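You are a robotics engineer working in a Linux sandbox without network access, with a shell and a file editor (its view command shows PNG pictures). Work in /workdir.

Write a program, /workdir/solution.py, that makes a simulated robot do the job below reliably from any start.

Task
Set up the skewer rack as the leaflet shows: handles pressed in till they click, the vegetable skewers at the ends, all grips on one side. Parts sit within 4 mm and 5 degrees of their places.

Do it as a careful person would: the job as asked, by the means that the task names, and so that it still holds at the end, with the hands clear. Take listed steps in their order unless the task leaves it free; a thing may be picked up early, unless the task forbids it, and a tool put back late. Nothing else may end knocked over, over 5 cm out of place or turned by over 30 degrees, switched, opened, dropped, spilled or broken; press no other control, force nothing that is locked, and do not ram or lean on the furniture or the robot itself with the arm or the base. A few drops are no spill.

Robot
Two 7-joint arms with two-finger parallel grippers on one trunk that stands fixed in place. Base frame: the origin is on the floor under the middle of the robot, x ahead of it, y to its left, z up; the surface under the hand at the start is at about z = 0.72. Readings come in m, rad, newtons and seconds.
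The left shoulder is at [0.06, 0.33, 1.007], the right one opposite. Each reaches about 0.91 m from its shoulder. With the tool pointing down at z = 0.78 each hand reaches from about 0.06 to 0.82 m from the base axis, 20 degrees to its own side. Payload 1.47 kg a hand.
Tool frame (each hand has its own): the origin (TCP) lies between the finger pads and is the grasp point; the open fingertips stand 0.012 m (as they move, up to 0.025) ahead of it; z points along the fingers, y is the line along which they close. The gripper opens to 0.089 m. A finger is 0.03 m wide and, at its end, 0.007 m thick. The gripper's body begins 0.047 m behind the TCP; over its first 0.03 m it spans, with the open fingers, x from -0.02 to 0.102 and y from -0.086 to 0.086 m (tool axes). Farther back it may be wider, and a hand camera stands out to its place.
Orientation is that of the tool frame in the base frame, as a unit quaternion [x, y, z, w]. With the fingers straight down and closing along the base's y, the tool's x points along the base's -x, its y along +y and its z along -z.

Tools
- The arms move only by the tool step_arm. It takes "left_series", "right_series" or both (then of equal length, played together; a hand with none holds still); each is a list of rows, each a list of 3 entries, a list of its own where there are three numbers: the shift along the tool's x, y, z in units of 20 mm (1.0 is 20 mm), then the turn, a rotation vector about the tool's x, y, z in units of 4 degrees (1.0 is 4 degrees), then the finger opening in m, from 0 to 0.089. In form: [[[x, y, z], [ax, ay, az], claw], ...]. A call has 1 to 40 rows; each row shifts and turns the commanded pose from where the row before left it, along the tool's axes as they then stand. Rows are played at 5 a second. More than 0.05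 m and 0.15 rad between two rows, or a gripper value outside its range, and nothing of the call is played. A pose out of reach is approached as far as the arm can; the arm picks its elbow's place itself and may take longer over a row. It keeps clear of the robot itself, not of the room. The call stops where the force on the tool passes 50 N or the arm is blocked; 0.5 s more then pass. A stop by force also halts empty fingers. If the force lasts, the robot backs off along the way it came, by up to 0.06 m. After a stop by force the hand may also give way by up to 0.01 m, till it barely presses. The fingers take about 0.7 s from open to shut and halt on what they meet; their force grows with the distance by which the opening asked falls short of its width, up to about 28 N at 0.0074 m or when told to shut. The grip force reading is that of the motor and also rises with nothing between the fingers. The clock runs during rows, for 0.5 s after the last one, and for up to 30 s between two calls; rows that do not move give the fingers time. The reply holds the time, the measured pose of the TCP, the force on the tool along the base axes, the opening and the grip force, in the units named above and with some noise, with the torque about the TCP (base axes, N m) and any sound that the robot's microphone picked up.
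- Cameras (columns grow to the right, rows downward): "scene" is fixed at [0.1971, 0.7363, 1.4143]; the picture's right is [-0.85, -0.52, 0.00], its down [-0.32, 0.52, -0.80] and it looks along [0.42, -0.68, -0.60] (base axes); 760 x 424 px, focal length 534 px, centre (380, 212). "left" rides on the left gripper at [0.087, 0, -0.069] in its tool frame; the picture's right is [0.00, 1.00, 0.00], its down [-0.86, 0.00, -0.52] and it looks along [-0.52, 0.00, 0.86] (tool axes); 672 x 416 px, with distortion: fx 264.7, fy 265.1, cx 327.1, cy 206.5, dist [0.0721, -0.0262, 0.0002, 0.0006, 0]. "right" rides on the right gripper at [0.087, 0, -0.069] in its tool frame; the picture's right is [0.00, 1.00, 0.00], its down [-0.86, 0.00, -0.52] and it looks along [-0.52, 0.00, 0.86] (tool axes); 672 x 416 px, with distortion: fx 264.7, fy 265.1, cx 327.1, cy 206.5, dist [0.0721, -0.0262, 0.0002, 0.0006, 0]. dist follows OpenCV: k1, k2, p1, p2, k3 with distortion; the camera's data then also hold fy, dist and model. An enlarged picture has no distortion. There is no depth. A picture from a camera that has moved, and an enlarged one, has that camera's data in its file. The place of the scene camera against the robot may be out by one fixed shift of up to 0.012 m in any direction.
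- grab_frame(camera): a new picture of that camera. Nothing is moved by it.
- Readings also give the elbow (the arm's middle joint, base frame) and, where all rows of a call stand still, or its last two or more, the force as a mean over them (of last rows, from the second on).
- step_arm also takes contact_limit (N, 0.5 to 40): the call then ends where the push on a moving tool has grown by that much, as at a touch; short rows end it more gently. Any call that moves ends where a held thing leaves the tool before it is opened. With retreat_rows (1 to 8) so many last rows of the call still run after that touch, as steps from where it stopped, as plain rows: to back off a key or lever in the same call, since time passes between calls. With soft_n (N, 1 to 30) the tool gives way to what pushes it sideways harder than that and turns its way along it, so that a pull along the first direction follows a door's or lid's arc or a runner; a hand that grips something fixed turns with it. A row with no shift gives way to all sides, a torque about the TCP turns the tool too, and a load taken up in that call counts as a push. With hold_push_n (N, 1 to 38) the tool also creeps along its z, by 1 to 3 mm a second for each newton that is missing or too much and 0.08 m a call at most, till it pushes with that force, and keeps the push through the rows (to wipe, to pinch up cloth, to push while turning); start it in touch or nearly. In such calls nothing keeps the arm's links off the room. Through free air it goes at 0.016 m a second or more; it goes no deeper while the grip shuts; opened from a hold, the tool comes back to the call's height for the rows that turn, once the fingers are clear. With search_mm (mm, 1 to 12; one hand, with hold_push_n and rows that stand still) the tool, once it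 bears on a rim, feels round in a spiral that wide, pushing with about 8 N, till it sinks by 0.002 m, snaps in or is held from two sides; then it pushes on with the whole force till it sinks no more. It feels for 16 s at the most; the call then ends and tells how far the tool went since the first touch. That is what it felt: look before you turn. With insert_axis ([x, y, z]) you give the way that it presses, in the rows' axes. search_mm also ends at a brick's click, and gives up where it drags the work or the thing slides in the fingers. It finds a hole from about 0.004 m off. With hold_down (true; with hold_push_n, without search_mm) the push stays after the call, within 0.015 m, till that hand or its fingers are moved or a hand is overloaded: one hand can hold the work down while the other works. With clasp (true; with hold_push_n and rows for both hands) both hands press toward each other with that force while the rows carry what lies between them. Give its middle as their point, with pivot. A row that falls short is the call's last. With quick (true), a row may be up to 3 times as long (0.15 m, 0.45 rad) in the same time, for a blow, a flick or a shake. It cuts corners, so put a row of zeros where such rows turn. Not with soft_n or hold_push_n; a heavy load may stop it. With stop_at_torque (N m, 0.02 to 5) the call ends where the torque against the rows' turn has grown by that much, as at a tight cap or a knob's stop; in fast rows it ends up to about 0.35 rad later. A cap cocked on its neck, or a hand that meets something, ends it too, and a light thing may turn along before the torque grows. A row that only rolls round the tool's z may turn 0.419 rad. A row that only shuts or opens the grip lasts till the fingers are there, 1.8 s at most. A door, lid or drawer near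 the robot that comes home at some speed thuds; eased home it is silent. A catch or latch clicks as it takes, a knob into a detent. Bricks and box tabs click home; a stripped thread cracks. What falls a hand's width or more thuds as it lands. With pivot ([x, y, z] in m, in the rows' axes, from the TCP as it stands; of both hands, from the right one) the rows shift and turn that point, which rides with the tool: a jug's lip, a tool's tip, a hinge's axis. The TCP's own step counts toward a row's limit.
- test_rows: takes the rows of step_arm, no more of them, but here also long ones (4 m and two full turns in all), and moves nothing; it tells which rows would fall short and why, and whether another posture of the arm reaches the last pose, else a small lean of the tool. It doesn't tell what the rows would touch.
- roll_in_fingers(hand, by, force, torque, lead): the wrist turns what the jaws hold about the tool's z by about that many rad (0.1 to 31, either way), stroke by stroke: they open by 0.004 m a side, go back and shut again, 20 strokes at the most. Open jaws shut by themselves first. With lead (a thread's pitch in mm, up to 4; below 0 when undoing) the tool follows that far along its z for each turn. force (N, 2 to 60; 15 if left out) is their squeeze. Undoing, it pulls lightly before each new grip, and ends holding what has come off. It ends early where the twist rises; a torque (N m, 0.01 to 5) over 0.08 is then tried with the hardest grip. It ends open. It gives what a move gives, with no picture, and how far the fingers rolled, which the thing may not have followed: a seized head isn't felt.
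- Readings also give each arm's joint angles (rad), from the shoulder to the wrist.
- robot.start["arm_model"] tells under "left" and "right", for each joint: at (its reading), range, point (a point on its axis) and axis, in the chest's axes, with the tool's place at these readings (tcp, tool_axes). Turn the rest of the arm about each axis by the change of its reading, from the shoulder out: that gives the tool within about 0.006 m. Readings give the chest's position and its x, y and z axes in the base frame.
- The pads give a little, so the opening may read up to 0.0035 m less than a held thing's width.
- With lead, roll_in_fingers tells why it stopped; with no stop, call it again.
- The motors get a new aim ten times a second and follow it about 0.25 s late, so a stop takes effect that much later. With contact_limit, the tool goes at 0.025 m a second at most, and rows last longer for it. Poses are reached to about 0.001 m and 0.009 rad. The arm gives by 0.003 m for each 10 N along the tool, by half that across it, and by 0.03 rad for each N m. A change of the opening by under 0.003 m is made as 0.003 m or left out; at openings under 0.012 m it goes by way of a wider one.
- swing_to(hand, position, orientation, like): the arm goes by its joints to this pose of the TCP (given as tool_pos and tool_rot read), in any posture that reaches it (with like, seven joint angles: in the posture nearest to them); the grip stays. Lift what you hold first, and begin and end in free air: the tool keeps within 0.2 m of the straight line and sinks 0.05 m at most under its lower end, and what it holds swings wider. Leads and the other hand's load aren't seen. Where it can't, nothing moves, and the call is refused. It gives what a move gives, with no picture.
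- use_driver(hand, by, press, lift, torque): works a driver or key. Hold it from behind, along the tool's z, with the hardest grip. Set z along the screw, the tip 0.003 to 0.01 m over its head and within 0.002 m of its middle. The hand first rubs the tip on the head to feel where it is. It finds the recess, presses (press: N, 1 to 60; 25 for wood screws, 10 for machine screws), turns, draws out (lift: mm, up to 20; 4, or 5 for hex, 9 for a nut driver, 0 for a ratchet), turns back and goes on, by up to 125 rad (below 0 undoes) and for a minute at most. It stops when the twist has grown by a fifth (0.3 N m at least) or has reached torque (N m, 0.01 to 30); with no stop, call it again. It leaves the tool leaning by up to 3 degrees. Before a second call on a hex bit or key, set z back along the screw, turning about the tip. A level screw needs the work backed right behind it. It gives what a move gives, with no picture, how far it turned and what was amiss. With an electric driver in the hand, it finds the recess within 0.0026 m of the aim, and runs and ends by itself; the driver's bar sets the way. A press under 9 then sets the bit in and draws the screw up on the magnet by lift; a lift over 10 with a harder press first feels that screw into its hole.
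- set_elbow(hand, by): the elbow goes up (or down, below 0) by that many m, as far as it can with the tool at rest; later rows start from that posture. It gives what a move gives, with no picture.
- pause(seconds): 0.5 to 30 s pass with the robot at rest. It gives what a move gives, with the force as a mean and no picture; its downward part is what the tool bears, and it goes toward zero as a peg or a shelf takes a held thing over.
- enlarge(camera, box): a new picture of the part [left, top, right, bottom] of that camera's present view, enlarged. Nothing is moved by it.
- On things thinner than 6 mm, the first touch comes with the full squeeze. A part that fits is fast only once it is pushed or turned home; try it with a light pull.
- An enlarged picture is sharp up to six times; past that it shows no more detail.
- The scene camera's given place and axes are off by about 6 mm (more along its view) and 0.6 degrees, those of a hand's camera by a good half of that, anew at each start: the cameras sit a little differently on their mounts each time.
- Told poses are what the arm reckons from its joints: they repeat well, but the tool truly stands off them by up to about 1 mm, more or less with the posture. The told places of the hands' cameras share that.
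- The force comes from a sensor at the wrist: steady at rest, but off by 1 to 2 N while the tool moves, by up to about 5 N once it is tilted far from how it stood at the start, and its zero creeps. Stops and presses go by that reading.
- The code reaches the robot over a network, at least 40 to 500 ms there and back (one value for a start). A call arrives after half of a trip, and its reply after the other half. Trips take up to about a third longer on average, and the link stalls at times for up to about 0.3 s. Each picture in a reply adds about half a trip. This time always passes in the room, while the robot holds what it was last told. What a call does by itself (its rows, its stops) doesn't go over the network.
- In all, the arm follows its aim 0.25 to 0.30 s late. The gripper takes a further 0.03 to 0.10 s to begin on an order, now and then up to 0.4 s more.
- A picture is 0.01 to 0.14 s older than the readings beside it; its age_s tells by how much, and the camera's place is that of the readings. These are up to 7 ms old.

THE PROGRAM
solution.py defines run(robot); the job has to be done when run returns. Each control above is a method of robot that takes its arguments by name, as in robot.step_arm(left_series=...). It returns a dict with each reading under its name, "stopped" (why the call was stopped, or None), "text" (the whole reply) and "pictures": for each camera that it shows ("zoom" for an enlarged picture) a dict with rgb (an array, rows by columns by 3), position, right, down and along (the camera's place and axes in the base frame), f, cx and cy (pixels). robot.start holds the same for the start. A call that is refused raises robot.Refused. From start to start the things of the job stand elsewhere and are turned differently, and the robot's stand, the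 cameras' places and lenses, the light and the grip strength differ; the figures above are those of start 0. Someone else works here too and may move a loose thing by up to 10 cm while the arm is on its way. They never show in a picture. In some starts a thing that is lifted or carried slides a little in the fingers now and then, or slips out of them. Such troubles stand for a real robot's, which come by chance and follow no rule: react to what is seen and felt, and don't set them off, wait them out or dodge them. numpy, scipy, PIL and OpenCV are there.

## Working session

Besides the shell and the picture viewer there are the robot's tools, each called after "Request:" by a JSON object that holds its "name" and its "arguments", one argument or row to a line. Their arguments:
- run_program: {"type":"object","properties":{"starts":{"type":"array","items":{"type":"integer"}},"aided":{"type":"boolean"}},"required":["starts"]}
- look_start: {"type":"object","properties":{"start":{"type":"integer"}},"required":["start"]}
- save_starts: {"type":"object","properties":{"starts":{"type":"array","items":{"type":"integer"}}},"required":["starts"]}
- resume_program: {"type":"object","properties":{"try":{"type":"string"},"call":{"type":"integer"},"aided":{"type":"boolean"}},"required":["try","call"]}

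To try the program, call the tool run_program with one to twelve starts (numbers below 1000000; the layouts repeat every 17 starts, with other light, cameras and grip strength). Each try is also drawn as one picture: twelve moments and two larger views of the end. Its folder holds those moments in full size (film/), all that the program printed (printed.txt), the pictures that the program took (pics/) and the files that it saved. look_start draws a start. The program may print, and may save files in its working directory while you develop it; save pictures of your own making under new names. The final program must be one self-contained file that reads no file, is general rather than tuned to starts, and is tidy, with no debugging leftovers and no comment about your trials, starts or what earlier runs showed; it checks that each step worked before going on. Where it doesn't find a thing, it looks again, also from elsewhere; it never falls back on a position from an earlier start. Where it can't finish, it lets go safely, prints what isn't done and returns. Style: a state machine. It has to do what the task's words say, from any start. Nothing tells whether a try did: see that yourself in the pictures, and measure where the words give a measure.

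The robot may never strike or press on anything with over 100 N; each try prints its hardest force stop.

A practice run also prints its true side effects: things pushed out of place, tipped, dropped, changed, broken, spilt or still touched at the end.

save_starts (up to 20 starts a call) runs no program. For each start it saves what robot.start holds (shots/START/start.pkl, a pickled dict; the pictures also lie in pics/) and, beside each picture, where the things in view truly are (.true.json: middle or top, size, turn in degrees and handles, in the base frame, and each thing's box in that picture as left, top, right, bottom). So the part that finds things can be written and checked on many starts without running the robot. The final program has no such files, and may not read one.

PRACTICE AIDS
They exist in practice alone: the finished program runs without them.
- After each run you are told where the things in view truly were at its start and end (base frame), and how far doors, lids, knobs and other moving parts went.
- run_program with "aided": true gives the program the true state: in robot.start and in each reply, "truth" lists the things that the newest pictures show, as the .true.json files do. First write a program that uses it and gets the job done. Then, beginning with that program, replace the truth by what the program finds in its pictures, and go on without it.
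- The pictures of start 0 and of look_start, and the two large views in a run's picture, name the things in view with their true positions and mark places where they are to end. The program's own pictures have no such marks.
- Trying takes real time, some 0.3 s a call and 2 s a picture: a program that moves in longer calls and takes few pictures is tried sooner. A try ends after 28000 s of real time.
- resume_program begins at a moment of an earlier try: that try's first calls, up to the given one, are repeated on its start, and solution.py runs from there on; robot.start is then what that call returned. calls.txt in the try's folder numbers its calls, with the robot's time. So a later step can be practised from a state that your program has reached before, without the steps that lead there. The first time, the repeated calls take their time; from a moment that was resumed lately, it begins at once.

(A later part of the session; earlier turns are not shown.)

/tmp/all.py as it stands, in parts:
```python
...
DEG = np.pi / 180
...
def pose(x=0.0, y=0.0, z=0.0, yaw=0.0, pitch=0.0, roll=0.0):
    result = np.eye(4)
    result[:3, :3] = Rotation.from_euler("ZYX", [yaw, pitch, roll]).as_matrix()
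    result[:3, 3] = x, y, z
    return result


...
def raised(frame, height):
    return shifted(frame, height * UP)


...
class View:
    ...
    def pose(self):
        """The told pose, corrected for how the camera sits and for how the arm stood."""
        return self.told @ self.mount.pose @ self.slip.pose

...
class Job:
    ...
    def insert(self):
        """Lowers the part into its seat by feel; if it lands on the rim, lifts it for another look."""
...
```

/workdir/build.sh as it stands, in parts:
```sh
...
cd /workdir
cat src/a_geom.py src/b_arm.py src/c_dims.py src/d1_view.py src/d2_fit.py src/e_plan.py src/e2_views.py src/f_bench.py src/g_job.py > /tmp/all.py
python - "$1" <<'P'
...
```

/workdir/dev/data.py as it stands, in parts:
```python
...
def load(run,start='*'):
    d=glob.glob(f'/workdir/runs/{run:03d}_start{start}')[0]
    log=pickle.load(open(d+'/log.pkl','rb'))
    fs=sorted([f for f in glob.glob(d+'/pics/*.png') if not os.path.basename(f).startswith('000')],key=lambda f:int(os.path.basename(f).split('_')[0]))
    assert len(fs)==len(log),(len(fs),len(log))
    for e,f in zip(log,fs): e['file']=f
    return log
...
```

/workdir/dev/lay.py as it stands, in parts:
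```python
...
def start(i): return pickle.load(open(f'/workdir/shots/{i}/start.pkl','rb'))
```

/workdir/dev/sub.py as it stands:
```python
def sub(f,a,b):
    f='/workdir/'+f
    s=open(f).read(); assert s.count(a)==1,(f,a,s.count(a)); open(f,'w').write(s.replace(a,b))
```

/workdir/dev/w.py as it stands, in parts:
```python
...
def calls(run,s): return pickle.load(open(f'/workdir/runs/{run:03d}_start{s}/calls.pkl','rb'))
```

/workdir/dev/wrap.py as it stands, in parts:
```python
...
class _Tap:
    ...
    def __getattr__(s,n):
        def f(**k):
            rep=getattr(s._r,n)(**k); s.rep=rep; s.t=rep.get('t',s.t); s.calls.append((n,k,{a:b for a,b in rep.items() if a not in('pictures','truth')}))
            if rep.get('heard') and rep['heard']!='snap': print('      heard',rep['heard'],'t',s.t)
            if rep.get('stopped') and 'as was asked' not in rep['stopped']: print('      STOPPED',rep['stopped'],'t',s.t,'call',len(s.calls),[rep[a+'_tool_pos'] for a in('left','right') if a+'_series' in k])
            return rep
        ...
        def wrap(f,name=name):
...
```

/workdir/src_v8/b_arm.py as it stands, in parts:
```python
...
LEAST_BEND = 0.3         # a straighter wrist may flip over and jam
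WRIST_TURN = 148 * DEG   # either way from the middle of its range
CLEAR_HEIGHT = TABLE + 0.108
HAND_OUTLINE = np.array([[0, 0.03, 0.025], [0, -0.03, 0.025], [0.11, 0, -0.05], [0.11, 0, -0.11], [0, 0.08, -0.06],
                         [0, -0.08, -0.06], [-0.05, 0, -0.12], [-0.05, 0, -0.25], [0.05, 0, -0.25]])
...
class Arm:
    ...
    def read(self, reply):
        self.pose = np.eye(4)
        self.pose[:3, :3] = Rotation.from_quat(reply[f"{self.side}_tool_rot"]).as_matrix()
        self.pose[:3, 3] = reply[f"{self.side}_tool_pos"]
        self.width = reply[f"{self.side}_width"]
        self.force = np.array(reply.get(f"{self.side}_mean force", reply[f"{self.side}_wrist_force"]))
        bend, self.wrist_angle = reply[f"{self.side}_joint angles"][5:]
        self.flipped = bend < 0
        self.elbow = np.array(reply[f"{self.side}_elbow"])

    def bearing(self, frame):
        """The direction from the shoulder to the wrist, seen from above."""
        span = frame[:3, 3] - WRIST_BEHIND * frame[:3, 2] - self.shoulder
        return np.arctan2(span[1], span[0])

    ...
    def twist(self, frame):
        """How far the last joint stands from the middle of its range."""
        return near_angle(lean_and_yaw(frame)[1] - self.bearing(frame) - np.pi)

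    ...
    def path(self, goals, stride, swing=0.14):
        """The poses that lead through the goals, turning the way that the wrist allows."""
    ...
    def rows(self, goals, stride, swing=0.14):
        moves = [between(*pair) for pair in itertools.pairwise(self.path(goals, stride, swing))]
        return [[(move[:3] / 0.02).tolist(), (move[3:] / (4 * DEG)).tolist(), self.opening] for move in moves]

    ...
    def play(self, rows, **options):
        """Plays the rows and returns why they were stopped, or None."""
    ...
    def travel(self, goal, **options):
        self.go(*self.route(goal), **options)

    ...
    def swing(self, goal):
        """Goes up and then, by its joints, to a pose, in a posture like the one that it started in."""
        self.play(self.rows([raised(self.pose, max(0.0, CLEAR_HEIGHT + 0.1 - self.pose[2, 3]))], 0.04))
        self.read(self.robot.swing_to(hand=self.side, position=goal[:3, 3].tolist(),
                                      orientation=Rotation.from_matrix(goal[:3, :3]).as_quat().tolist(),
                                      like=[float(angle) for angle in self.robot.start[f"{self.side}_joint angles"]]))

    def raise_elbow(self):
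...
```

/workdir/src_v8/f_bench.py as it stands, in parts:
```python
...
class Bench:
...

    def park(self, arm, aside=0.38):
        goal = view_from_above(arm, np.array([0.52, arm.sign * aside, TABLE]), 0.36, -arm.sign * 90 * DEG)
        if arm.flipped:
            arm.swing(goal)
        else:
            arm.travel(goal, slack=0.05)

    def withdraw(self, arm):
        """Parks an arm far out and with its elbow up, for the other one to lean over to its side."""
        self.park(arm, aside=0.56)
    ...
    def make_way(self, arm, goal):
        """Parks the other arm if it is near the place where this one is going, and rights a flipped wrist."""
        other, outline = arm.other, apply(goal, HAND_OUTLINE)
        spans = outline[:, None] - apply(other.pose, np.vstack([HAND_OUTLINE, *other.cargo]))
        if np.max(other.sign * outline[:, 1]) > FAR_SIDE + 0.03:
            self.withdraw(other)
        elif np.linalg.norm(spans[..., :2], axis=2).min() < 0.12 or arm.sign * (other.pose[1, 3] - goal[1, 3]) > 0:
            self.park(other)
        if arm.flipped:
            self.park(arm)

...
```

```bash
cd /workdir && cat > /tmp/j2.py <<'E'
import pickle,glob,numpy as np,os,sys,collections
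from scipy.spatial.transform import Rotation as R
np.set_printoptions(precision=2,suppress=True,linewidth=200)
def P(r,s):
    T=np.eye(4); T[:3,:3]=R.from_quat(r[s+'_tool_rot']).as_matrix(); T[:3,3]=r[s+'_tool_pos']; return T
tot=0; runs=0
for f in sorted(glob.glob('runs/02[4-9]_start*/calls.pkl')+glob.glob('runs/03*/calls.pkl')+glob.glob('runs/020*/calls.pkl')):
    try: C=pickle.load(open(f,'rb'))
    except Exception as e: continue
    if len(C)<100: continue
    runs+=1; prev=None; out=[]; low=0
    for i,(n,k,r) in enumerate(C):
        if n=='step_arm' and prev is not None:
            s='left' if 'left_series' in k else 'right'; T=P(prev,s)
            for sh,tu,_ in k[s+'_series']:
                D=np.eye(4); D[:3,:3]=R.from_rotvec(np.radians(4)*np.array(tu)).as_matrix(); D[:3,3]=0.02*np.array(sh); T=T@D
            E=np.linalg.inv(T)@P(r,s); e=np.linalg.norm(E[:3,3])*1e3; a=np.degrees(R.from_matrix(E[:3,:3]).magnitude()); j=r[s+'_joint angles']
            if abs(j[0])>3.03 and r[s+'_tool_pos'][2]<0.83: low+=1
            if not r['stopped'] and (e>5 or a>2.5): out.append('%s%d:%dmm/%d j1=%.2f z=%.2f'%(s[0],i,e,a,j[0],r[s+'_tool_pos'][2]))
        if 'left_tool_pos' in r: prev=r
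    if out or low: print(f.split('/')[1],'low',low,'|',' ; '.join(out[:7]),len(out))
print(runs)
E
python /tmp/j2.py | cut -c1-290
```

```text
020_start66 low 0 | l33:7mm/1 j1=0.75 z=0.76 ; l35:6mm/0 j1=0.78 z=0.87 ; l148:27mm/1 j1=0.49 z=0.80 ; l181:9mm/0 j1=1.19 z=0.80 4
020_start67 low 0 | l81:6mm/0 j1=1.03 z=0.80 ; l149:15mm/0 j1=0.67 z=0.80 ; l184:15mm/0 j1=0.99 z=0.80 ; r585:10mm/1 j1=0.46 z=0.81 ; r589:9mm/8 j1=0.39 z=0.81 ; r593:9mm/8 j1=0.40 z=0.81 ; r597:8mm/8 j1=0.39 z=0.81 25
020_start68 low 0 | l33:6mm/0 j1=0.81 z=0.76 ; l35:5mm/0 j1=0.84 z=0.87 ; l149:21mm/0 j1=0.85 z=0.80 ; l184:15mm/0 j1=0.83 z=0.80 4
020_start69 low 0 | l140:18mm/0 j1=0.91 z=0.80 ; l175:15mm/0 j1=1.37 z=0.80 2
020_start70 low 0 | l132:18mm/0 j1=0.83 z=0.80 ; l167:5mm/0 j1=2.69 z=0.80 2
020_start71 low 6 | l85:5mm/0 j1=0.30 z=0.89 ; l141:15mm/0 j1=0.28 z=0.80 ; l177:12mm/0 j1=0.26 z=0.80 ; r451:6mm/1 j1=2.78 z=0.81 ; r463:12mm/1 j1=2.79 z=0.81 ; r481:305mm/33 j1=3.05 z=0.82 ; r508:8mm/0 j1=0.61 z=0.81 31
020_start72 low 0 | l132:15mm/0 j1=0.80 z=0.80 ; l168:9mm/0 j1=1.48 z=0.80 2
020_start73 low 0 | l136:15mm/0 j1=0.88 z=0.80 ; l169:5mm/0 j1=2.83 z=0.80 2
020_start74 low 0 | l33:8mm/1 j1=0.87 z=0.76 ; l35:5mm/0 j1=0.91 z=0.87 ; l149:21mm/1 j1=0.61 z=0.80 ; l184:15mm/0 j1=1.31 z=0.80 ; l313:9mm/3 j1=3.06 z=1.03 ; l322:32mm/44 j1=3.06 z=1.01 ; l331:30mm/41 j1=3.07 z=1.02 7
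020_start76 low 0 | l138:21mm/0 j1=0.82 z=0.80 ; l171:9mm/0 j1=1.55 z=0.80 2
020_start77 low 10 | l33:7mm/0 j1=0.77 z=0.76 ; l35:5mm/0 j1=0.80 z=0.87 ; l146:15mm/0 j1=0.86 z=0.80 ; l183:15mm/0 j1=0.78 z=0.80 4
024_start67 low 0 | l183:15mm/0 j1=0.56 z=0.80 ; l219:15mm/0 j1=0.78 z=0.80 2
024_start69 low 0 | l135:18mm/0 j1=0.89 z=0.80 ; l171:15mm/0 j1=1.38 z=0.80 2
024_start71 low 0 | l136:12mm/0 j1=0.29 z=0.80 ; l170:12mm/0 j1=0.25 z=0.80 2
024_start74 low 0 | l33:6mm/0 j1=0.86 z=0.76 ; l35:5mm/0 j1=0.87 z=0.79 ; l161:21mm/1 j1=0.61 z=0.80 ; l196:11mm/0 j1=1.30 z=0.80 4
024_start75 low 0 | l140:23mm/1 j1=0.70 z=0.80 ; l177:15mm/0 j1=1.14 z=0.80 2
024_start76 low 0 | l145:18mm/0 j1=0.84 z=0.80 ; l183:9mm/0 j1=1.62 z=0.80 2
024_start78 low 0 | l135:11mm/0 j1=0.61 z=0.80 ; l170:12mm/0 j1=0.63 z=0.80 2
024_start79 low 4 | l13:16mm/1 j1=3.06 z=1.04 ; l33:5mm/0 j1=2.50 z=0.76 ; l35:6mm/0 j1=2.49 z=0.79 ; l160:6mm/0 j1=2.66 z=0.81 ; l191:20mm/0 j1=2.95 z=0.80 ; l229:15mm/0 j1=2.46 z=0.80 6
024_start80 low 0 | l177:21mm/0 j1=0.66 z=0.80 ; l212:12mm/0 j1=1.35 z=0.80 2
024_start81 low 0 | l139:15mm/0 j1=0.78 z=0.80 ; l175:12mm/0 j1=0.83 z=0.80 2
024_start82 low 0 | l33:5mm/0 j1=1.26 z=0.76 ; l156:18mm/0 j1=3.00 z=0.80 ; l161:10mm/2 j1=3.06 z=1.03 ; l195:8mm/0 j1=2.57 z=0.80 ; l366:4mm/2 j1=3.06 z=1.04 5
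024_start83 low 0 | l33:5mm/0 j1=0.76 z=0.76 ; l35:5mm/0 j1=0.77 z=0.79 ; l160:27mm/1 j1=0.48 z=0.80 ; l194:9mm/0 j1=1.20 z=0.80 4
025_start52 low 6 | l72:72mm/0 j1=3.06 z=0.88 ; l84:22mm/0 j1=3.06 z=0.87 2
025_start54 low 0 | l84:6mm/0 j1=0.99 z=0.81 ; l113:6mm/0 j1=0.78 z=0.81 ; r195:21mm/0 j1=0.15 z=0.80 ; l283:12mm/0 j1=2.57 z=0.80 4
025_start55 low 0 | r393:12mm/0 j1=0.89 z=0.80 1
025_start57 low 0 | l33:7mm/1 j1=0.86 z=0.76 ; l35:6mm/0 j1=0.88 z=0.79 ; l263:21mm/9 j1=3.06 z=1.03 ; l293:21mm/2 j1=3.06 z=1.03 ; l321:19mm/7 j1=3.06 z=1.03 ; l351:22mm/2 j1=3.07 z=1.03 6
025_start59 low 0 | l167:21mm/0 j1=2.92 z=0.80 1
025_start61 low 0 | l171:15mm/0 j1=0.81 z=0.80 ; r261:15mm/0 j1=1.43 z=0.80 2
026_start52 low 8 | l135:12mm/0 j1=2.81 z=0.80 ; l171:15mm/0 j1=2.88 z=0.80 2
026_start54 low 0 | l83:6mm/0 j1=1.00 z=0.81 ; l139:24mm/0 j1=0.76 z=0.80 ; l179:18mm/0 j1=0.71 z=0.80 3
026_start55 low 0 | l131:12mm/0 j1=2.98 z=0.80 ; l167:12mm/0 j1=2.87 z=0.80 2
026_start57 low 0 | l33:8mm/1 j1=0.86 z=0.76 ; l35:6mm/0 j1=0.88 z=0.79 ; l157:12mm/0 j1=0.60 z=0.80 ; l159:5mm/0 j1=0.61 z=0.83 ; l192:9mm/0 j1=1.31 z=0.80 ; l490:10mm/0 j1=3.06 z=0.93 ; l504:12mm/2 j1=3.06 z=1.04 7
026_start58 low 0 | l143:21mm/0 j1=0.61 z=0.80 ; l178:8mm/0 j1=0.87 z=0.80 2
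026_start59 low 0 | l142:21mm/0 j1=0.63 z=0.80 ; l178:15mm/0 j1=1.22 z=0.80 ; l376:7mm/0 j1=-1.43 z=0.98 3
026_start60 low 0 | l33:7mm/0 j1=0.66 z=0.76 ; l35:6mm/0 j1=0.67 z=0.79 ; l190:18mm/0 j1=0.83 z=0.80 ; l228:12mm/0 j1=0.64 z=0.80 4
026_start61 low 0 | l138:18mm/0 j1=0.62 z=0.80 ; l176:12mm/0 j1=0.65 z=0.80 2
028_start67 low 1 | l137:14mm/0 j1=0.68 z=0.80 ; l177:15mm/0 j1=0.94 z=0.80 ; r627:6mm/1 j1=1.41 z=0.81 ; r854:5mm/0 j1=3.06 z=0.81 4
028_start71 low 0 | l89:6mm/0 j1=0.29 z=0.81 ; l139:5mm/0 j1=0.28 z=0.82 ; l158:12mm/0 j1=0.28 z=0.80 ; l192:12mm/0 j1=0.19 z=0.80 ; r315:5mm/0 j1=2.85 z=0.81 5
028_start74 low 0 | l33:8mm/1 j1=0.86 z=0.76 ; l35:6mm/0 j1=0.87 z=0.79 ; l152:18mm/0 j1=0.60 z=0.80 ; l202:15mm/0 j1=2.76 z=0.80 ; l207:19mm/1 j1=3.06 z=1.03 ; r583:7mm/1 j1=1.35 z=0.81 ; r595:6mm/0 j1=1.35 z=0.81 18
028_start79 low 0 | l13:16mm/1 j1=3.06 z=1.04 ; l33:6mm/0 j1=2.75 z=0.76 ; l35:6mm/0 j1=2.70 z=0.79 ; l96:8mm/0 j1=3.06 z=0.89 ; l152:20mm/0 j1=2.95 z=0.80 ; l189:14mm/0 j1=2.50 z=0.80 ; r490:5mm/0 j1=1.24 z=0.80 8
029_start67 low 0 | l138:14mm/0 j1=0.67 z=0.80 ; l180:18mm/0 j1=0.98 z=0.80 2
029_start71 low 0 | l138:12mm/0 j1=0.33 z=0.80 ; l176:12mm/0 j1=-0.18 z=0.80 ; r310:5mm/0 j1=2.67 z=0.81 ; r388:5mm/0 j1=2.82 z=0.81 4
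029_start74 low 0 | l33:7mm/0 j1=0.84 z=0.76 ; l35:5mm/0 j1=0.85 z=0.79 ; l156:12mm/0 j1=0.60 z=0.81 ; l158:6mm/0 j1=0.61 z=0.83 ; l197:14mm/0 j1=1.33 z=0.80 5
029_start76 low 0 | l84:5mm/0 j1=1.17 z=0.80 ; l99:6mm/0 j1=1.17 z=0.81 ; l155:18mm/0 j1=0.76 z=0.80 ; l189:9mm/0 j1=1.54 z=0.80 4
029_start78 low 0 | l130:8mm/0 j1=0.66 z=0.80 ; l165:12mm/0 j1=0.69 z=0.80 2
029_start80 low 0 | l138:24mm/1 j1=0.70 z=0.80 ; l176:8mm/0 j1=1.59 z=0.80 2
030_start67 low 7 | l109:6mm/0 j1=0.90 z=0.81 ; l115:7mm/0 j1=0.90 z=0.81 ; l157:14mm/0 j1=0.67 z=0.80 ; l193:15mm/0 j1=1.54 z=0.80 ; r509:6mm/0 j1=2.98 z=0.82 ; r513:3mm/5 j1=3.06 z=0.82 ; r517:3mm/7 j1=3.06 z=0.82 26
030_start69 low 4 | l134:18mm/0 j1=0.88 z=0.80 ; l173:12mm/0 j1=1.40 z=0.80 ; r251:22mm/0 j1=3.06 z=0.81 ; r252:19mm/0 j1=3.07 z=0.89 4
030_start71 low 0 | l137:12mm/0 j1=0.27 z=0.80 ; l172:12mm/0 j1=0.25 z=0.80 2
030_start74 low 1 | l33:6mm/1 j1=0.84 z=0.76 ; l35:5mm/0 j1=0.85 z=0.79 ; l154:21mm/0 j1=0.59 z=0.80 ; l190:15mm/0 j1=1.28 z=0.80 ; r540:77mm/0 j1=2.96 z=0.83 ; r541:77mm/0 j1=2.96 z=0.83 ; r543:30mm/0 j1=2.96 z=0.83 38
030_start75 low 7 | l139:24mm/0 j1=0.71 z=0.80 ; l175:15mm/0 j1=1.10 z=0.80 ; l585:7mm/5 j1=3.06 z=0.98 ; r753:5mm/0 j1=0.93 z=0.82 ; r766:17mm/2 j1=0.94 z=0.82 ; l856:4mm/7 j1=3.06 z=0.93 6
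030_start76 low 0 | l199:18mm/0 j1=0.64 z=0.80 ; l235:12mm/0 j1=1.24 z=0.80 2
030_start78 low 0 | l126:8mm/0 j1=0.61 z=0.80 ; l165:9mm/0 j1=0.62 z=0.80 2
030_start80 low 0 | l134:21mm/0 j1=0.67 z=0.80 ; l171:11mm/0 j1=1.42 z=0.80 ; l378:13mm/1 j1=1.20 z=0.86 ; l383:26mm/0 j1=0.66 z=0.82 4
031_start67 low 0 | l140:8mm/0 j1=0.71 z=0.82 ; l157:15mm/0 j1=0.73 z=0.82 ; l159:5mm/0 j1=0.74 z=0.84 ; l195:18mm/0 j1=0.96 z=0.80 4
031_start83 low 5 | l33:7mm/0 j1=0.76 z=0.76 ; l35:6mm/0 j1=0.78 z=0.79 ; l161:27mm/1 j1=0.50 z=0.80 ; l195:9mm/0 j1=0.91 z=0.80 ; r282:359mm/3 j1=0.54 z=0.91 ; l315:6mm/0 j1=3.06 z=1.04 ; l586:7mm/0 j1=3.06 z=1.04 7
033_start67 low 0 | r191:11mm/0 j1=0.70 z=0.80 ; l196:6mm/1 j1=3.06 z=1.04 ; l221:13mm/1 j1=3.06 z=1.04 ; l273:17mm/0 j1=3.07 z=1.04 ; l301:12mm/3 j1=3.06 z=1.04 ; l329:13mm/0 j1=3.06 z=1.04 ; l357:14mm/5 j1=3.06 z=1.04 12
033_start69 low 0 | l108:6mm/0 j1=1.08 z=0.81 ; l167:18mm/0 j1=2.99 z=0.80 ; r256:9mm/0 j1=1.21 z=0.80 3
033_start71 low 0 | r192:6mm/0 j1=0.69 z=0.80 ; r194:5mm/0 j1=0.68 z=0.82 ; r285:15mm/0 j1=1.03 z=0.80 3
033_start76 low 0 | l168:21mm/0 j1=2.92 z=0.80 ; r293:8mm/0 j1=0.29 z=0.80 2
033_start78 low 0 | l110:5mm/0 j1=0.87 z=0.81 1
033_start79 low 0 | l13:15mm/1 j1=3.06 z=1.04 ; l33:6mm/0 j1=2.50 z=0.76 ; l35:6mm/1 j1=2.48 z=0.79 ; l111:7mm/0 j1=3.01 z=0.81 ; r410:27mm/1 j1=0.57 z=0.80 ; l476:15mm/0 j1=2.47 z=0.80 6
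033_start82 low 0 | r204:24mm/1 j1=0.68 z=0.80 ; l414:92mm/119 j1=2.10 z=0.95 ; l415:77mm/98 j1=2.11 z=0.94 ; l466:64mm/81 j1=2.10 z=0.94 ; l467:55mm/70 j1=2.12 z=0.93 ; l727:88mm/115 j1=2.10 z=0.95 ; l728:71mm/94 j1=2.12 z=0.94 10
67
```

```bash
cd /workdir && grep -n "flipped\|wrist_angle\|\.swing\|raise_elbow" src/*.py && python - <<'E'
import sys; sys.path.insert(0,'dev')
from sub import sub
sub('src/b_arm.py','''        bend, self.wrist_angle = reply[f"{self.side}_joint angles"][5:]
        self.flipped = bend < 0
''','''        shoulder_angle, *_, bend, self.wrist_angle = reply[f"{self.side}_joint angles"]
        self.flipped, self.wound_up = bend < 0, abs(shoulder_angle) > SHOULDER_TURN
''')
sub('src/b_arm.py','''WRIST_TURN = 148 * DEG   # either way from the middle of its range
''','''WRIST_TURN = 148 * DEG   # either way from the middle of its range
SHOULDER_TURN = 2.1      # a shoulder that has turned farther may run into its stop
''')
sub('src/b_arm.py','''        """Goes up and then, by its joints, to a pose, in a posture like the one that it started in."""
        self.play(self.rows([raised(self.pose, max(0.0, CLEAR_HEIGHT + 0.1 - self.pose[2, 3]))], 0.04))
        self.read(self.robot.swing_to(hand=self.side, position=goal[:3, 3].tolist(),
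                                      orientation=Rotation.from_matrix(goal[:3, :3]).as_quat().tolist(),
                                      like=[float(angle) for angle in self.robot.start[f"{self.side}_joint angles"]]))
''','''        """Goes up and then, by its joints, to a pose, in a posture with the elbow up and no joint wound up."""
        self.play(self.rows([raised(self.pose, max(0.0, CLEAR_HEIGHT + 0.1 - self.pose[2, 3]))], 0.04))
        posture = np.array([-self.sign * self.bearing(goal), 0.3, 0, 1.4, 0, 1.5, self.sign * self.twist(goal)])
        self.read(self.robot.swing_to(hand=self.side, position=goal[:3, 3].tolist(), like=posture.tolist(),
                                      orientation=Rotation.from_matrix(goal[:3, :3]).as_quat().tolist()))
''')
sub('src/f_bench.py','''        if arm.flipped:
            arm.swing(goal)
        else:
            arm.travel(goal, slack=0.05)
''','''        if arm.flipped:
            arm.swing(goal)
        arm.travel(goal, slack=0.05)
        if arm.wound_up and not len(arm.cargo):
            with contextlib.suppress(self.robot.Refused):
                arm.swing(goal)
''')
sub('src/f_bench.py','''    def park(self, arm, aside=0.38):
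''','''    def park(self, arm, aside=0.38):
        """Takes a hand up to its own side, and rights a flipped wrist or a wound-up shoulder there."""
''')
sub('src/f_bench.py','''and rights a flipped wrist."""
        other,''','''and this one if it is twisted."""
        other,''')
sub('src/f_bench.py','''        if arm.flipped:
            self.park(arm)
''','''        if arm.flipped or arm.wound_up:
            self.park(arm)
''')
E
cat src/e2_views.py; sed -n 60,140p dev/wrap.py
python - <<'E'
import pickle,numpy as np
np.set_printoptions(precision=2,suppress=True,linewidth=200)
for f in ('024_start71','026_start52','024_start74'):
    C=pickle.load(open(f'/workdir/runs/{f}/calls.pkl','rb'))
    for i,(n,k,r) in enumerate(C[:260]):
        if n=='step_arm':
            s='left' if 'left_series' in k else 'right'
            if r[s+'_tool_pos'][2]>0.97: print(f,i,s[0],np.array(r[s+'_tool_pos']),np.array(r[s+'_joint angles']))
    break
E
```

```text
src/b_arm.py:50:        bend, self.wrist_angle = reply[f"{self.side}_joint angles"][5:]
src/b_arm.py:51:        self.flipped = bend < 0
src/b_arm.py:91:        yaw = near_angle(yaw, self.bearing(self.pose) + np.pi + self.sign * self.wrist_angle)
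src/b_arm.py:164:        self.read(self.robot.swing_to(hand=self.side, position=goal[:3, 3].tolist(),
src/b_arm.py:168:    def raise_elbow(self):
src/f_bench.py:109:        if arm.flipped:
src/f_bench.py:110:            arm.swing(goal)
src/f_bench.py:117:        arm.raise_elbow()
src/f_bench.py:120:        """Parks the other arm if it is near the place where this one is going, and rights a flipped wrist."""
src/f_bench.py:127:        if arm.flipped:
# ------------------------------------------------------------------------------ where to look from

CAMERA_PLACE = np.array([0.087, 0.0, -0.069])    # in the tool's frame
CAMERA_AXES = np.array([[0, 1, 0], [-0.856, 0, -0.517], [-0.517, 0, 0.856]]).T
SIGHT_ANGLES = np.array([22, 36, 50]) * DEG      # from the tool's z, across what the fingers leave free


def sighted(orientation, target, distance, angle=SIGHT_ANGLES[0]):
    """The tool's pose, turned as given, from which its camera has the target in clear sight."""
    frame, sight = orientation.copy(), np.array([-np.sin(angle), 0.0, np.cos(angle)])
    frame[:3, 3] = target - orientation[:3, :3] @ (CAMERA_PLACE + distance * sight)
    return frame


def view_from_above(arm, target, distance, twist, lean=0.0):
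    """A pose that looks down on the target, leaning outward as asked or as the reach needs."""
    span = target - arm.shoulder
    bearing = np.arctan2(span[1], span[0])
    across = np.array([np.sin(bearing), -np.cos(bearing), 0.0])
    for angle in sorted(np.arange(0, 56, 5) * DEG, key=lambda angle: abs(angle - lean)):
        frame = sighted(tool_pose(target, across * angle, bearing + np.pi + twist), target, distance)
        if arm.strain(frame) < 0.6:
            return frame
    raise Setback(f"the {arm.side} arm cannot look at that place")


def side_views(arm, work, target, along):
    """Poses that watch, from the arm's own side, a tool at work on a part lying along a direction; best first."""
    worker, found = apply(work, HAND_OUTLINE), []
    azimuths, spins = arm.sign * np.arange(40, 170, 10) * DEG, np.arange(-80, 100, 20) * DEG
    for azimuth, elevation, spin, angle in itertools.product(azimuths, (40 * DEG, 48 * DEG), spins, SIGHT_ANGLES):
        orientation = pose(yaw=azimuth + np.pi, pitch=elevation, roll=spin) @ pose(pitch=angle + np.pi / 2)
        end_on = abs(np.cos(azimuth) * along[0] + np.sin(azimuth) * along[1])
        for distance in (0.30, 0.35, 0.40):
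            frame = sighted(orientation, target, distance, angle)
            outline = apply(frame, HAND_OUTLINE)
            wrist = frame[:3, 3] - WRIST_BEHIND * frame[:3, 2]
            room = np.linalg.norm(outline[:, None, :2] - worker[None, :, :2], axis=2).min()
            if (outline[:, 2].min() < CLEAR_HEIGHT + 0.015 or outline[:, 0].max() > 0.8 or room < 0.08
                    or arm.sign * wrist[1] < 0.15 or arm.stretch(frame) < 0.28):
                continue
            way = length(frame[:3, 3] - arm.pose[:3, 3]) + 0.1 * abs(arm.twist(frame) - arm.twist(arm.pose))
            blindness = 3 * end_on ** 4 + 0.3 * abs(np.sin(spin)) + 0.5 * angle + 5 * distance
            found.append((blindness + arm.strain(frame) + way, frame))
    return [frame for cost, frame in sorted(found, key=lambda entry: entry[0]) if np.isfinite(cost)]
        scores.clear(); P=track0(self,view,kind,*a,**k); print('    #%d track'%(len(log)-1),kind,scores,'NONE' if P is None else _off(tap,kind,P)); return P
    def search(self,kind,*a,**k):
        scores.clear()
        try: r=search0(self,kind,*a,**k)
        except Setback: print('    #%d search'%(len(log)-1),kind,scores,'NONE'); raise
        print('    #%d search'%(len(log)-1),kind,scores,[_off(tap,kind,P) for P in r] or 'NONE'); return r
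    fingers0=Bench.adjust_camera
    def fingers(self,arm):
        scores.clear(); fingers0(self,arm); print('    fingers',arm.side,scores,between(np.eye(4),self.mounts[arm].pose)[:3]*1e3,'tint',self.tints[arm]*100)
    Bench.adjust_camera=fingers
    def survey(self,arms):
        v=survey0(self,arms); print('    surveyed',_off(tap,'base',self.base),'slips',[round(length(x.slip.departure()/POSTURE_DOUBT),1) for x in v],'sup %.2f'%support(v,Body(MODELS['base'],self.base),self.rack())); return v
    likeliest0=likeliest
    def likeliest1(*a):
        t0=time.process_time(); b,s=likeliest0(*a); k=job.part.kind; print('    #%d likeliest %.2f'%(len(log)-3,s),_off(tap,k,b.pose,sum((e['truth'] for e in log[-3:]),[])),'cpu %.0f'%time.process_time()); log[-1]['found']=b.pose; return b,s
    g['likeliest']=likeliest1
    def sits(self,kind,seat,body):
        r=sits0(self,kind,seat,body)
        if self.now=='survey': print('    sits',kind,r,scores[-1:],between(self.bench.base@seat,body.pose)*np.r_[[1e3]*3,[1/DEG]*3],_off(tap,kind,body.pose))
        return r
    def measure(self,part):
        s=measure0(self,part); tr=log[-1]['truth']+log[-2]['truth']
        print('    #%d measure %.2f moved'%(len(log)-2,s),part.departure()*np.r_[[1e3]*3,[1/DEG]*3],_off(tap,self.part.kind,part.pose,tr),'| base',_off(tap,'base',self.bench.base,tr)[:30]); return s
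    Bench.look=look; g['refine']=refine1; Job.measure=measure; Bench.track=track; Bench.search=search; Bench.survey=survey; Job.sits=sits
    for name in 'seek reach hand_over calibrate choose survey make_room approach grasp lift carry align insert press tip_over let_go check recover put_back give_up finish'.split()+[n for n in g.get('_MORE',[])]:
        def wrap(f,name=name):
            def state(self):
                self.now=name
                if name not in('choose','align','let_go','check','carry','lift'): print('%s%s t=%.0f call %d'%('' if name in('approach','seek','survey','make_room','finish','recover','give_up') else '  ',name,tap.t,len(tap.calls)),self.part.kind if name in('approach','seek') else '')
                r=f(self); w=self.worker
                if name=='approach' and r.__name__=='grasp': print('    ',w.side,'hold pitch/roll',np.degrees(np.arcsin(self.hold[:2,2])),_off(tap,self.part.kind,self.part.pose))
                if name=='reach': print('    ',w.side,'relay',bool(self.relay),'hold',self.hold[:3,3]*1e3,self.hold[:3,2],'tilt %.0f'%np.degrees(np.arccos(-w.pose[2,2])))
                if name in('grasp','hand_over'): print('     width',w.width)
                if name=='carry' and r.__name__=='survey': print('carry: base moved?')
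                if name in('insert','press'): print('     height %.1f'%(self.height()*1e3),'push',self.push(),'->',r.__name__)
                return r
            state.__name__=name; return state
        setattr(Job,name,wrap(getattr(Job,name)))
    with open('out.txt','w',buffering=1) as fh, contextlib.redirect_stdout(fh):
        job=Job(tap); job.now='start'
        try:
            if '_inject' in g: _inject(job,tap)
            job.run(); job.now='judge'; _judge(tap,job)
        except Exception: traceback.print_exc(file=sys.stdout); print('CRASH',tap.calls[-1][2].get('text','')[:300])
        print('cpu %.0f'%time.process_time())
    pickle.dump(log,open('log.pkl','wb')); pickle.dump(tap.calls,open('calls.pkl','wb'))
024_start71 0 l [0.62 0.31 0.98] [-0.36  0.33  0.47  1.61 -0.16  1.24 -0.37]
024_start71 2 l [0.6  0.29 0.99] [-0.4   0.28  0.55  1.68 -0.15  1.22 -0.87]
024_start71 4 l [0.58 0.28 0.98] [-0.52  0.21  0.68  1.79 -0.14  1.2  -1.38]
024_start71 6 r [ 0.56 -0.26  0.98] [ 2.23 -0.23 -2.    1.86 -0.22  1.19 -0.31]
024_start71 8 r [ 0.54 -0.25  0.98] [ 2.1  -0.15 -1.87  1.93 -0.15  1.17 -0.84]
024_start71 10 r [ 0.52 -0.24  0.98] [ 2.    0.12 -1.86  2.02  0.13  1.15 -1.57]
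024_start71 12 r [ 0.53 -0.33  0.99] [ 1.91  0.07 -1.95  2.02  0.07  1.15 -1.53]
024_start71 13 l [ 0.56 -0.03  1.04] [ 0.19  0.65  0.76  1.06 -0.43  1.58 -1.25]
024_start71 21 l [0.53 0.33 0.99] [-0.37 -0.03  0.36  2.02  0.01  1.15 -1.48]
024_start71 28 r [ 0.52 -0.33  0.98] [ 1.91 -1.28 -1.16  1.92 -1.14  1.83 -0.65]
024_start71 29 l [0.68 0.26 1.04] [-0.15  0.62  0.47  1.03 -0.26  1.56 -1.33]
024_start71 31 l [0.68 0.26 1.04] [-0.17  0.6   0.47  1.05 -0.26  1.54 -1.33]
024_start71 140 l [ 0.56 -0.03  1.04] [ 0.29  0.54  0.51  1.15 -0.26  1.5  -1.32]
024_start71 174 r [ 0.53 -0.33  0.98] [ 1.92 -1.28 -1.16  1.91 -1.15  1.84 -0.65]
024_start71 175 l [ 0.55 -0.03  1.04] [ 0.39  0.52  0.36  1.16 -0.18  1.5  -1.36]
024_start71 177 l [0.52 0.33 0.98] [-0.08 -0.03  0.07  2.03  0.    1.14 -1.47]
024_start71 184 r [ 0.61 -0.22  1.04] [ 2.5  -1.22 -1.2   1.34 -1.29  2.   -0.81]
024_start71 195 l [0.51 0.09 1.06] [ 0.27 -0.27  0.13  2.26  0.56  0.68 -2.52]
024_start71 199 l [0.5  0.09 0.97] [ 0.34 -0.16  0.11  2.4   0.74  0.45 -2.72]
024_start71 219 l [0.47 0.1  1.06] [ 0.28 -0.4   0.11  2.37  0.56  0.7  -2.52]
024_start71 224 l [0.47 0.1  0.97] [ 0.38 -0.28  0.07  2.52  0.74  0.45 -2.71]
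024_start71 246 l [ 0.55 -0.03  1.04] [ 0.46  0.52  0.27  1.15 -0.14  1.49 -1.38]
024_start71 248 l [0.53 0.33 0.98] [ 0.01 -0.02 -0.02  2.02  0.01  1.15 -1.47]
```

```bash
cd /workdir && python - <<'E'
import sys; sys.path.insert(0,'dev')
from sub import sub
sub('src/b_arm.py','''        shoulder_angle, *_, bend, self.wrist_angle = reply[f"{self.side}_joint angles"]
        self.flipped, self.wound_up = bend < 0, abs(shoulder_angle) > SHOULDER_TURN
''','''        turn, lean, *_, bend, self.wrist_angle = reply[f"{self.side}_joint angles"]
        self.flipped, self.wound_up = bend < 0, abs(turn) > SHOULDER_TURN or lean < SHOULDER_LEAN
''')
sub('src/b_arm.py','''SHOULDER_TURN = 2.1      # a shoulder that has turned farther may run into its stop
''','''SHOULDER_TURN = 2.1      # a shoulder that has turned farther ...
SHOULDER_LEAN = -0.6     # ... or leans farther back may run into its stop
''')
sub('src/b_arm.py','0.3, 0, 1.4, 0, 1.5,','0.1, 0, 1.9, 0, 1.2,')
sub('dev/wrap.py','''            if rep.get('heard') and''','''            if n=='swing_to': print('      SWING',k['hand'],'t',s.t,np.round(before,2).tolist(),'->',np.round(rep[k['hand']+'_joint angles'],2).tolist(),rep.get('stopped'))
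            if rep.get('heard') and''')
sub('dev/wrap.py','''            rep=getattr(s._r,n)(**k); s.rep=rep;''','''            before=[c[2] for c in [(0,0,s.start)]+s.calls if 'left_joint angles' in c[2]][-1][k['hand']+'_joint angles'] if n=='swing_to' else None
            try: rep=getattr(s._r,n)(**k)
            except s.Refused as e: print('      REFUSED',n,str(e)[:200],before); raise
            s.rep=rep;''')
E
./build.sh final && python dev/lint.py && ./build.sh dev
```

```text
1901 lines
undefined set()
unused {None}
attrs never read set()
attrs never set set()
long lines [] 1901
2010 lines
```

Request:
{"name": "run_program", "arguments": {
  "starts": [217,71,52,79,74,60]
}}

```text
start 217: the program ran to its end; ended at 694 s after 371 calls; force stops 0; side effects: none; picture: runs/036_start217/film.png
truly, at the start (base frame, m): skewer rack base middle [0.519, 0.074, 0.731], turned 41.0 degrees; drip pan middle [0.881, 0.415, 0.733], turned 16.0 degrees; notched rail middle [0.643, 0.392, 0.756], turned -98.0 degrees; notched rail middle [0.697, 0.384, 0.756], turned -98.0 degrees; vegetable skewer middle [0.684, -0.187, 0.737], turned -79.0 degrees; lamb skewer middle [0.676, -0.146, 0.737], turned -81.0 degrees; lamb skewer middle [0.691, -0.227, 0.737], turned -79.0 degrees; lamb skewer middle [0.713, -0.348, 0.737], turned -80.0 degrees; lamb skewer middle [0.698, -0.267, 0.737], turned -79.0 degrees; vegetable skewer middle [0.705, -0.308, 0.737], turned -80.0 degrees; rack handle middle [0.594, 0.46, 0.765], turned -8.0 degrees; rack handle middle [0.577, 0.341, 0.765], turned -8.0 degrees; skewer platter middle [0.698, -0.247, 0.725], turned -80.0 degrees; rail holder middle [0.641, 0.392, 0.73], turned -98.0 degrees; press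 lid middle [0.6, 0.56, 0.737], turned -90.0 degrees
truly, at the end (base frame, m): skewer rack base middle [0.519, 0.074, 0.731], turned 41.0 degrees; drip pan middle [0.519, 0.075, 0.741], turned 41.0 degrees; notched rail middle [0.565, 0.02, 0.758], turned -139.0 degrees; notched rail middle [0.472, 0.128, 0.758], turned -139.0 degrees; vegetable skewer middle [0.592, 0.119, 0.778], turned 41.0 degrees; lamb skewer middle [0.567, 0.097, 0.778], turned 41.0 degrees; lamb skewer middle [0.541, 0.075, 0.778], turned 41.0 degrees; lamb skewer middle [0.488, 0.031, 0.778], turned 41.0 degrees; lamb skewer middle [0.515, 0.053, 0.778], turned 41.0 degrees; vegetable skewer middle [0.464, 0.008, 0.778], turned 41.0 degrees; rack handle middle [0.422, -0.01, 0.767], turned -139.0 degrees; rack handle middle [0.616, 0.157, 0.767], turned 41.0 degrees; rail holder middle [0.64, 0.392, 0.73], turned -98.0 degrees; skewer platter middle [0.698, -0.247, 0.725], turned -80.0 degrees; press lid middle [0.6, 0.56, 0.737], turned -90.0 degrees; press spindle middle [0.71, 0.57, 0.772], turned -90.0 degrees

start 71: the program ran to its end; ended at 609 s after 380 calls; force stops 0; side effects: none; picture: runs/036_start71/film.png
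truly, at the start (base frame, m): skewer rack base middle [0.588, 0.036, 0.731], turned 157.0 degrees; drip pan middle [0.697, 0.304, 0.733], turned -92.0 degrees; notched rail middle [0.527, 0.315, 0.756], turned -101.0 degrees; notched rail middle [0.581, 0.304, 0.756], turned -101.0 degrees; vegetable skewer middle [0.685, -0.248, 0.737], turned -91.0 degrees; lamb skewer middle [0.686, -0.207, 0.737], turned -93.0 degrees; lamb skewer middle [0.683, -0.289, 0.737], turned -91.0 degrees; lamb skewer middle [0.679, -0.412, 0.737], turned -92.0 degrees; lamb skewer middle [0.682, -0.33, 0.737], turned -91.0 degrees; vegetable skewer middle [0.681, -0.371, 0.737], turned -92.0 degrees; rack handle middle [0.482, 0.385, 0.765], turned -11.0 degrees; rack handle middle [0.459, 0.267, 0.765], turned -11.0 degrees; skewer platter middle [0.686, -0.309, 0.725], turned -92.0 degrees; rail holder middle [0.525, 0.315, 0.73], turned -101.0 degrees; skewer rack leaflet middle [0.932, 0.145, 0.838], turned -90.0 degrees; press spindle middle [0.66, 0.52, 0.772], turned -90.0 degrees
truly, at the end (base frame, m): skewer rack base middle [0.588, 0.036, 0.731], turned 157.0 degrees; drip pan middle [0.589, 0.037, 0.741], turned 157.0 degrees; notched rail middle [0.617, 0.102, 0.758], turned 157.0 degrees; notched rail middle [0.56, -0.029, 0.758], turned 157.0 degrees; vegetable skewer middle [0.661, -0.011, 0.778], turned -23.0 degrees; lamb skewer middle [0.63, 0.002, 0.778], turned -23.0 degrees; lamb skewer middle [0.598, 0.016, 0.778], turned -23.0 degrees; lamb skewer middle [0.567, 0.029, 0.778], turned -23.0 degrees; lamb skewer middle [0.537, 0.042, 0.778], turned -23.0 degrees; vegetable skewer middle [0.504, 0.055, 0.778], turned -23.0 degrees; rack handle middle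 [0.471, 0.086, 0.767], turned -23.0 degrees; rack handle middle [0.706, -0.015, 0.767], turned -23.0 degrees; rail holder middle [0.526, 0.315, 0.73], turned -101.0 degrees; press lid middle [0.55, 0.51, 0.737], turned -90.0 degrees; press spindle middle [0.66, 0.52, 0.772], turned -90.0 degrees; skewer platter middle [0.686, -0.309, 0.725], turned -92.0 degrees

start 52: the program ran to its end; ended at 647 s after 366 calls; force stops 1, the hardest at 50 N; side effects: none; picture: runs/036_start52/film.png
truly, at the start (base frame, m): skewer rack base middle [0.502, -0.018, 0.731], turned -155.0 degrees; drip pan middle [0.856, 0.258, 0.733], turned 6.0 degrees; notched rail middle [0.499, 0.264, 0.756], turned -86.0 degrees; notched rail middle [0.554, 0.268, 0.756], turned -86.0 degrees; vegetable skewer middle [0.556, -0.285, 0.737], turned -81.0 degrees; lamb skewer middle [0.55, -0.244, 0.737], turned -83.0 degrees; lamb skewer middle [0.561, -0.326, 0.737], turned -82.0 degrees; lamb skewer middle [0.577, -0.447, 0.737], turned -83.0 degrees; lamb skewer middle [0.566, -0.367, 0.737], turned -81.0 degrees; vegetable skewer middle [0.572, -0.407, 0.737], turned -82.0 degrees; rack handle middle [0.437, 0.321, 0.765], turned 4.0 degrees; rack handle middle [0.445, 0.201, 0.765], turned 4.0 degrees; rail holder middle [0.497, 0.264, 0.73], turned -86.0 degrees; skewer platter middle [0.567, -0.346, 0.725], turned -82.0 degrees; press lid middle [0.55, 0.46, 0.737], turned -90.0 degrees
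truly, at the end (base frame, m): skewer rack base middle [0.502, -0.018, 0.731], turned -155.0 degrees; drip pan middle [0.502, -0.016, 0.741], turned 25.0 degrees; notched rail middle [0.533, -0.083, 0.758], turned -155.0 degrees; notched rail middle [0.473, 0.047, 0.758], turned -155.0 degrees; vegetable skewer middle [0.586, 0.007, 0.778], turned 25.0 degrees; lamb skewer middle [0.555, -0.007, 0.778], turned 25.0 degrees; lamb skewer middle [0.524, -0.021, 0.778], turned 25.0 degrees; lamb skewer middle [0.463, -0.05, 0.778], turned 25.0 degrees; lamb skewer middle [0.493, -0.036, 0.778], turned 25.0 degrees; vegetable skewer middle [0.432, -0.064, 0.778], turned 25.0 degrees; rack handle middle [0.386, -0.071, 0.767], turned 24.0 degrees; rack handle middle [0.619, 0.036, 0.767], turned 25.0 degrees; skewer platter middle [0.567, -0.346, 0.725], turned -82.0 degrees; rail holder middle [0.497, 0.264, 0.73], turned -86.0 degrees; press spindle middle [0.66, 0.47, 0.772], turned -90.0 degrees; press lid middle [0.55, 0.46, 0.737], turned -90.0 degrees

start 79: the program ran to its end; ended at 723 s after 393 calls; force stops 0; side effects: none; picture: runs/036_start79/film.png
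truly, at the start (base frame, m): skewer rack base middle [0.704, 0.076, 0.731], turned 170.0 degrees; drip pan middle [0.799, 0.349, 0.733], turned -54.0 degrees; notched rail middle [0.533, 0.346, 0.756], turned -108.0 degrees; notched rail middle [0.585, 0.329, 0.756], turned -108.0 degrees; vegetable skewer middle [0.658, -0.158, 0.737], turned -102.0 degrees; lamb skewer middle [0.667, -0.118, 0.737], turned -104.0 degrees; lamb skewer middle [0.649, -0.198, 0.737], turned -102.0 degrees; lamb skewer middle [0.622, -0.318, 0.737], turned -103.0 degrees; lamb skewer middle [0.64, -0.238, 0.737], turned -102.0 degrees; vegetable skewer middle [0.631, -0.278, 0.737], turned -103.0 degrees; rack handle middle [0.496, 0.421, 0.765], turned -18.0 degrees; rack handle middle [0.459, 0.307, 0.765], turned -18.0 degrees; rail holder middle [0.531, 0.346, 0.73], turned -108.0 degrees; skewer platter middle [0.647, -0.218, 0.725], turned -103.0 degrees
truly, at the end (base frame, m): skewer rack base middle [0.666, 0.082, 0.731], turned 170.0 degrees; drip pan middle [0.665, 0.081, 0.741], turned -9.0 degrees; notched rail middle [0.677, 0.151, 0.758], turned 170.0 degrees; notched rail middle [0.653, 0.013, 0.758], turned 170.0 degrees; vegetable skewer middle [0.746, 0.056, 0.778], turned -10.0 degrees; lamb skewer middle [0.712, 0.061, 0.778], turned -10.0 degrees; lamb skewer middle [0.679, 0.067, 0.778], turned -10.0 degrees; lamb skewer middle [0.612, 0.079, 0.778], turned -10.0 degrees; lamb skewer middle [0.646, 0.074, 0.778], turned -10.0 degrees; vegetable skewer middle [0.579, 0.086, 0.778], turned -10.0 degrees; rack handle middle [0.54, 0.104, 0.767], turned -10.0 degrees; rack handle middle [0.792, 0.06, 0.767], turned 170.0 degrees; rail holder middle [0.531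, 0.346, 0.73], turned -108.0 degrees; skewer platter middle [0.647, -0.218, 0.725], turned -103.0 degrees; press lid middle [0.65, 0.56, 0.737], turned -90.0 degrees; press spindle middle [0.76, 0.57, 0.772], turned -90.0 degrees

start 74: the program ran to its end; ended at 717 s after 400 calls; force stops 0; side effects: none; picture: runs/036_start74/film.png
truly, at the start (base frame, m): skewer rack base middle [0.663, 0.044, 0.731], turned 162.0 degrees; drip pan middle [0.757, 0.35, 0.733], turned -119.0 degrees; notched rail middle [0.496, 0.32, 0.756], turned -54.0 degrees; notched rail middle [0.541, 0.352, 0.756], turned -54.0 degrees; vegetable skewer middle [0.66, -0.189, 0.737], turned -91.0 degrees; lamb skewer middle [0.662, -0.148, 0.737], turned -93.0 degrees; lamb skewer middle [0.658, -0.23, 0.737], turned -92.0 degrees; lamb skewer middle [0.653, -0.353, 0.737], turned -93.0 degrees; lamb skewer middle [0.657, -0.271, 0.737], turned -91.0 degrees; vegetable skewer middle [0.655, -0.312, 0.737], turned -92.0 degrees; rack handle middle [0.414, 0.335, 0.765], turned 36.0 degrees; rack handle middle [0.484, 0.238, 0.765], turned 36.0 degrees; rail holder middle [0.495, 0.319, 0.73], turned -54.0 degrees; skewer platter middle [0.661, -0.251, 0.725], turned -92.0 degrees
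truly, at the end (base frame, m): skewer rack base middle [0.628, 0.053, 0.731], turned 163.0 degrees; drip pan middle [0.628, 0.055, 0.741], turned 163.0 degrees; notched rail middle [0.606, -0.014, 0.758], turned -18.0 degrees; notched rail middle [0.649, 0.12, 0.758], turned -17.0 degrees; vegetable skewer middle [0.706, 0.016, 0.778], turned -17.0 degrees; lamb skewer middle [0.673, 0.026, 0.778], turned -18.0 degrees; lamb skewer middle [0.641, 0.036, 0.778], turned -17.0 degrees; lamb skewer middle [0.576, 0.056, 0.778], turned -18.0 degrees; lamb skewer middle [0.608, 0.046, 0.778], turned -17.0 degrees; vegetable skewer middle [0.543, 0.067, 0.778], turned -17.0 degrees; rack handle middle [0.506, 0.092, 0.767], turned -17.0 degrees; rack handle middle [0.75, 0.015, 0.767], turned -17.0 degrees; rail holder middle [0.494, 0.319, 0.73], turned -55.0 degrees; skewer platter middle [0.661, -0.251, 0.725], turned -92.0 degrees; press lid middle [0.6, 0.56, 0.737], turned -90.0 degrees; press spindle middle [0.71, 0.57, 0.772], turned -90.0 degrees

start 60: the program ran to its end; ended at 643 s after 385 calls; force stops 0; side effects: none; picture: runs/036_start60/film.png
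truly, at the start (base frame, m): skewer rack base middle [0.67, -0.017, 0.731], turned 91.0 degrees; drip pan middle [0.874, 0.315, 0.733], turned -154.0 degrees; notched rail middle [0.549, 0.282, 0.756], turned -69.0 degrees; notched rail middle [0.6, 0.302, 0.756], turned -69.0 degrees; vegetable skewer middle [0.703, -0.309, 0.737], turned -90.0 degrees; lamb skewer middle [0.704, -0.267, 0.737], turned -92.0 degrees; lamb skewer middle [0.702, -0.349, 0.737], turned -91.0 degrees; lamb skewer middle [0.699, -0.472, 0.737], turned -92.0 degrees; lamb skewer middle [0.701, -0.391, 0.737], turned -90.0 degrees; vegetable skewer middle [0.7, -0.431, 0.737], turned -91.0 degrees; rack handle middle [0.473, 0.316, 0.765], turned 21.0 degrees; rack handle middle [0.517, 0.205, 0.765], turned 21.0 degrees; skewer platter middle [0.705, -0.37, 0.725], turned -91.0 degrees; rail holder middle [0.547, 0.281, 0.73], turned -69.0 degrees
truly, at the end (base frame, m): skewer rack base middle [0.633, -0.006, 0.731], turned 91.0 degrees; drip pan middle [0.634, -0.007, 0.741], turned 91.0 degrees; notched rail middle [0.704, -0.005, 0.758], turned -89.0 degrees; notched rail middle [0.563, -0.007, 0.758], turned -89.0 degrees; vegetable skewer middle [0.619, 0.079, 0.778], turned -89.0 degrees; lamb skewer middle [0.62, 0.045, 0.778], turned -89.0 degrees; lamb skewer middle [0.621, 0.011, 0.778], turned -89.0 degrees; lamb skewer middle [0.621, -0.057, 0.778], turned -89.0 degrees; lamb skewer middle [0.621, -0.023, 0.778], turned -89.0 degrees; vegetable skewer middle [0.621, -0.091, 0.778], turned -89.0 degrees; rack handle middle [0.632, 0.122, 0.767], turned 91.0 degrees; rack handle middle [0.635, -0.134, 0.767], turned 91.0 degrees; rail holder middle [0.547, 0.281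, 0.73], turned -68.0 degrees; press lid middle [0.6, 0.46, 0.737], turned -90.0 degrees; press spindle middle [0.71, 0.47, 0.772], turned -90.0 degrees; skewer platter middle [0.705, -0.37, 0.725], turned -91.0 degrees
```

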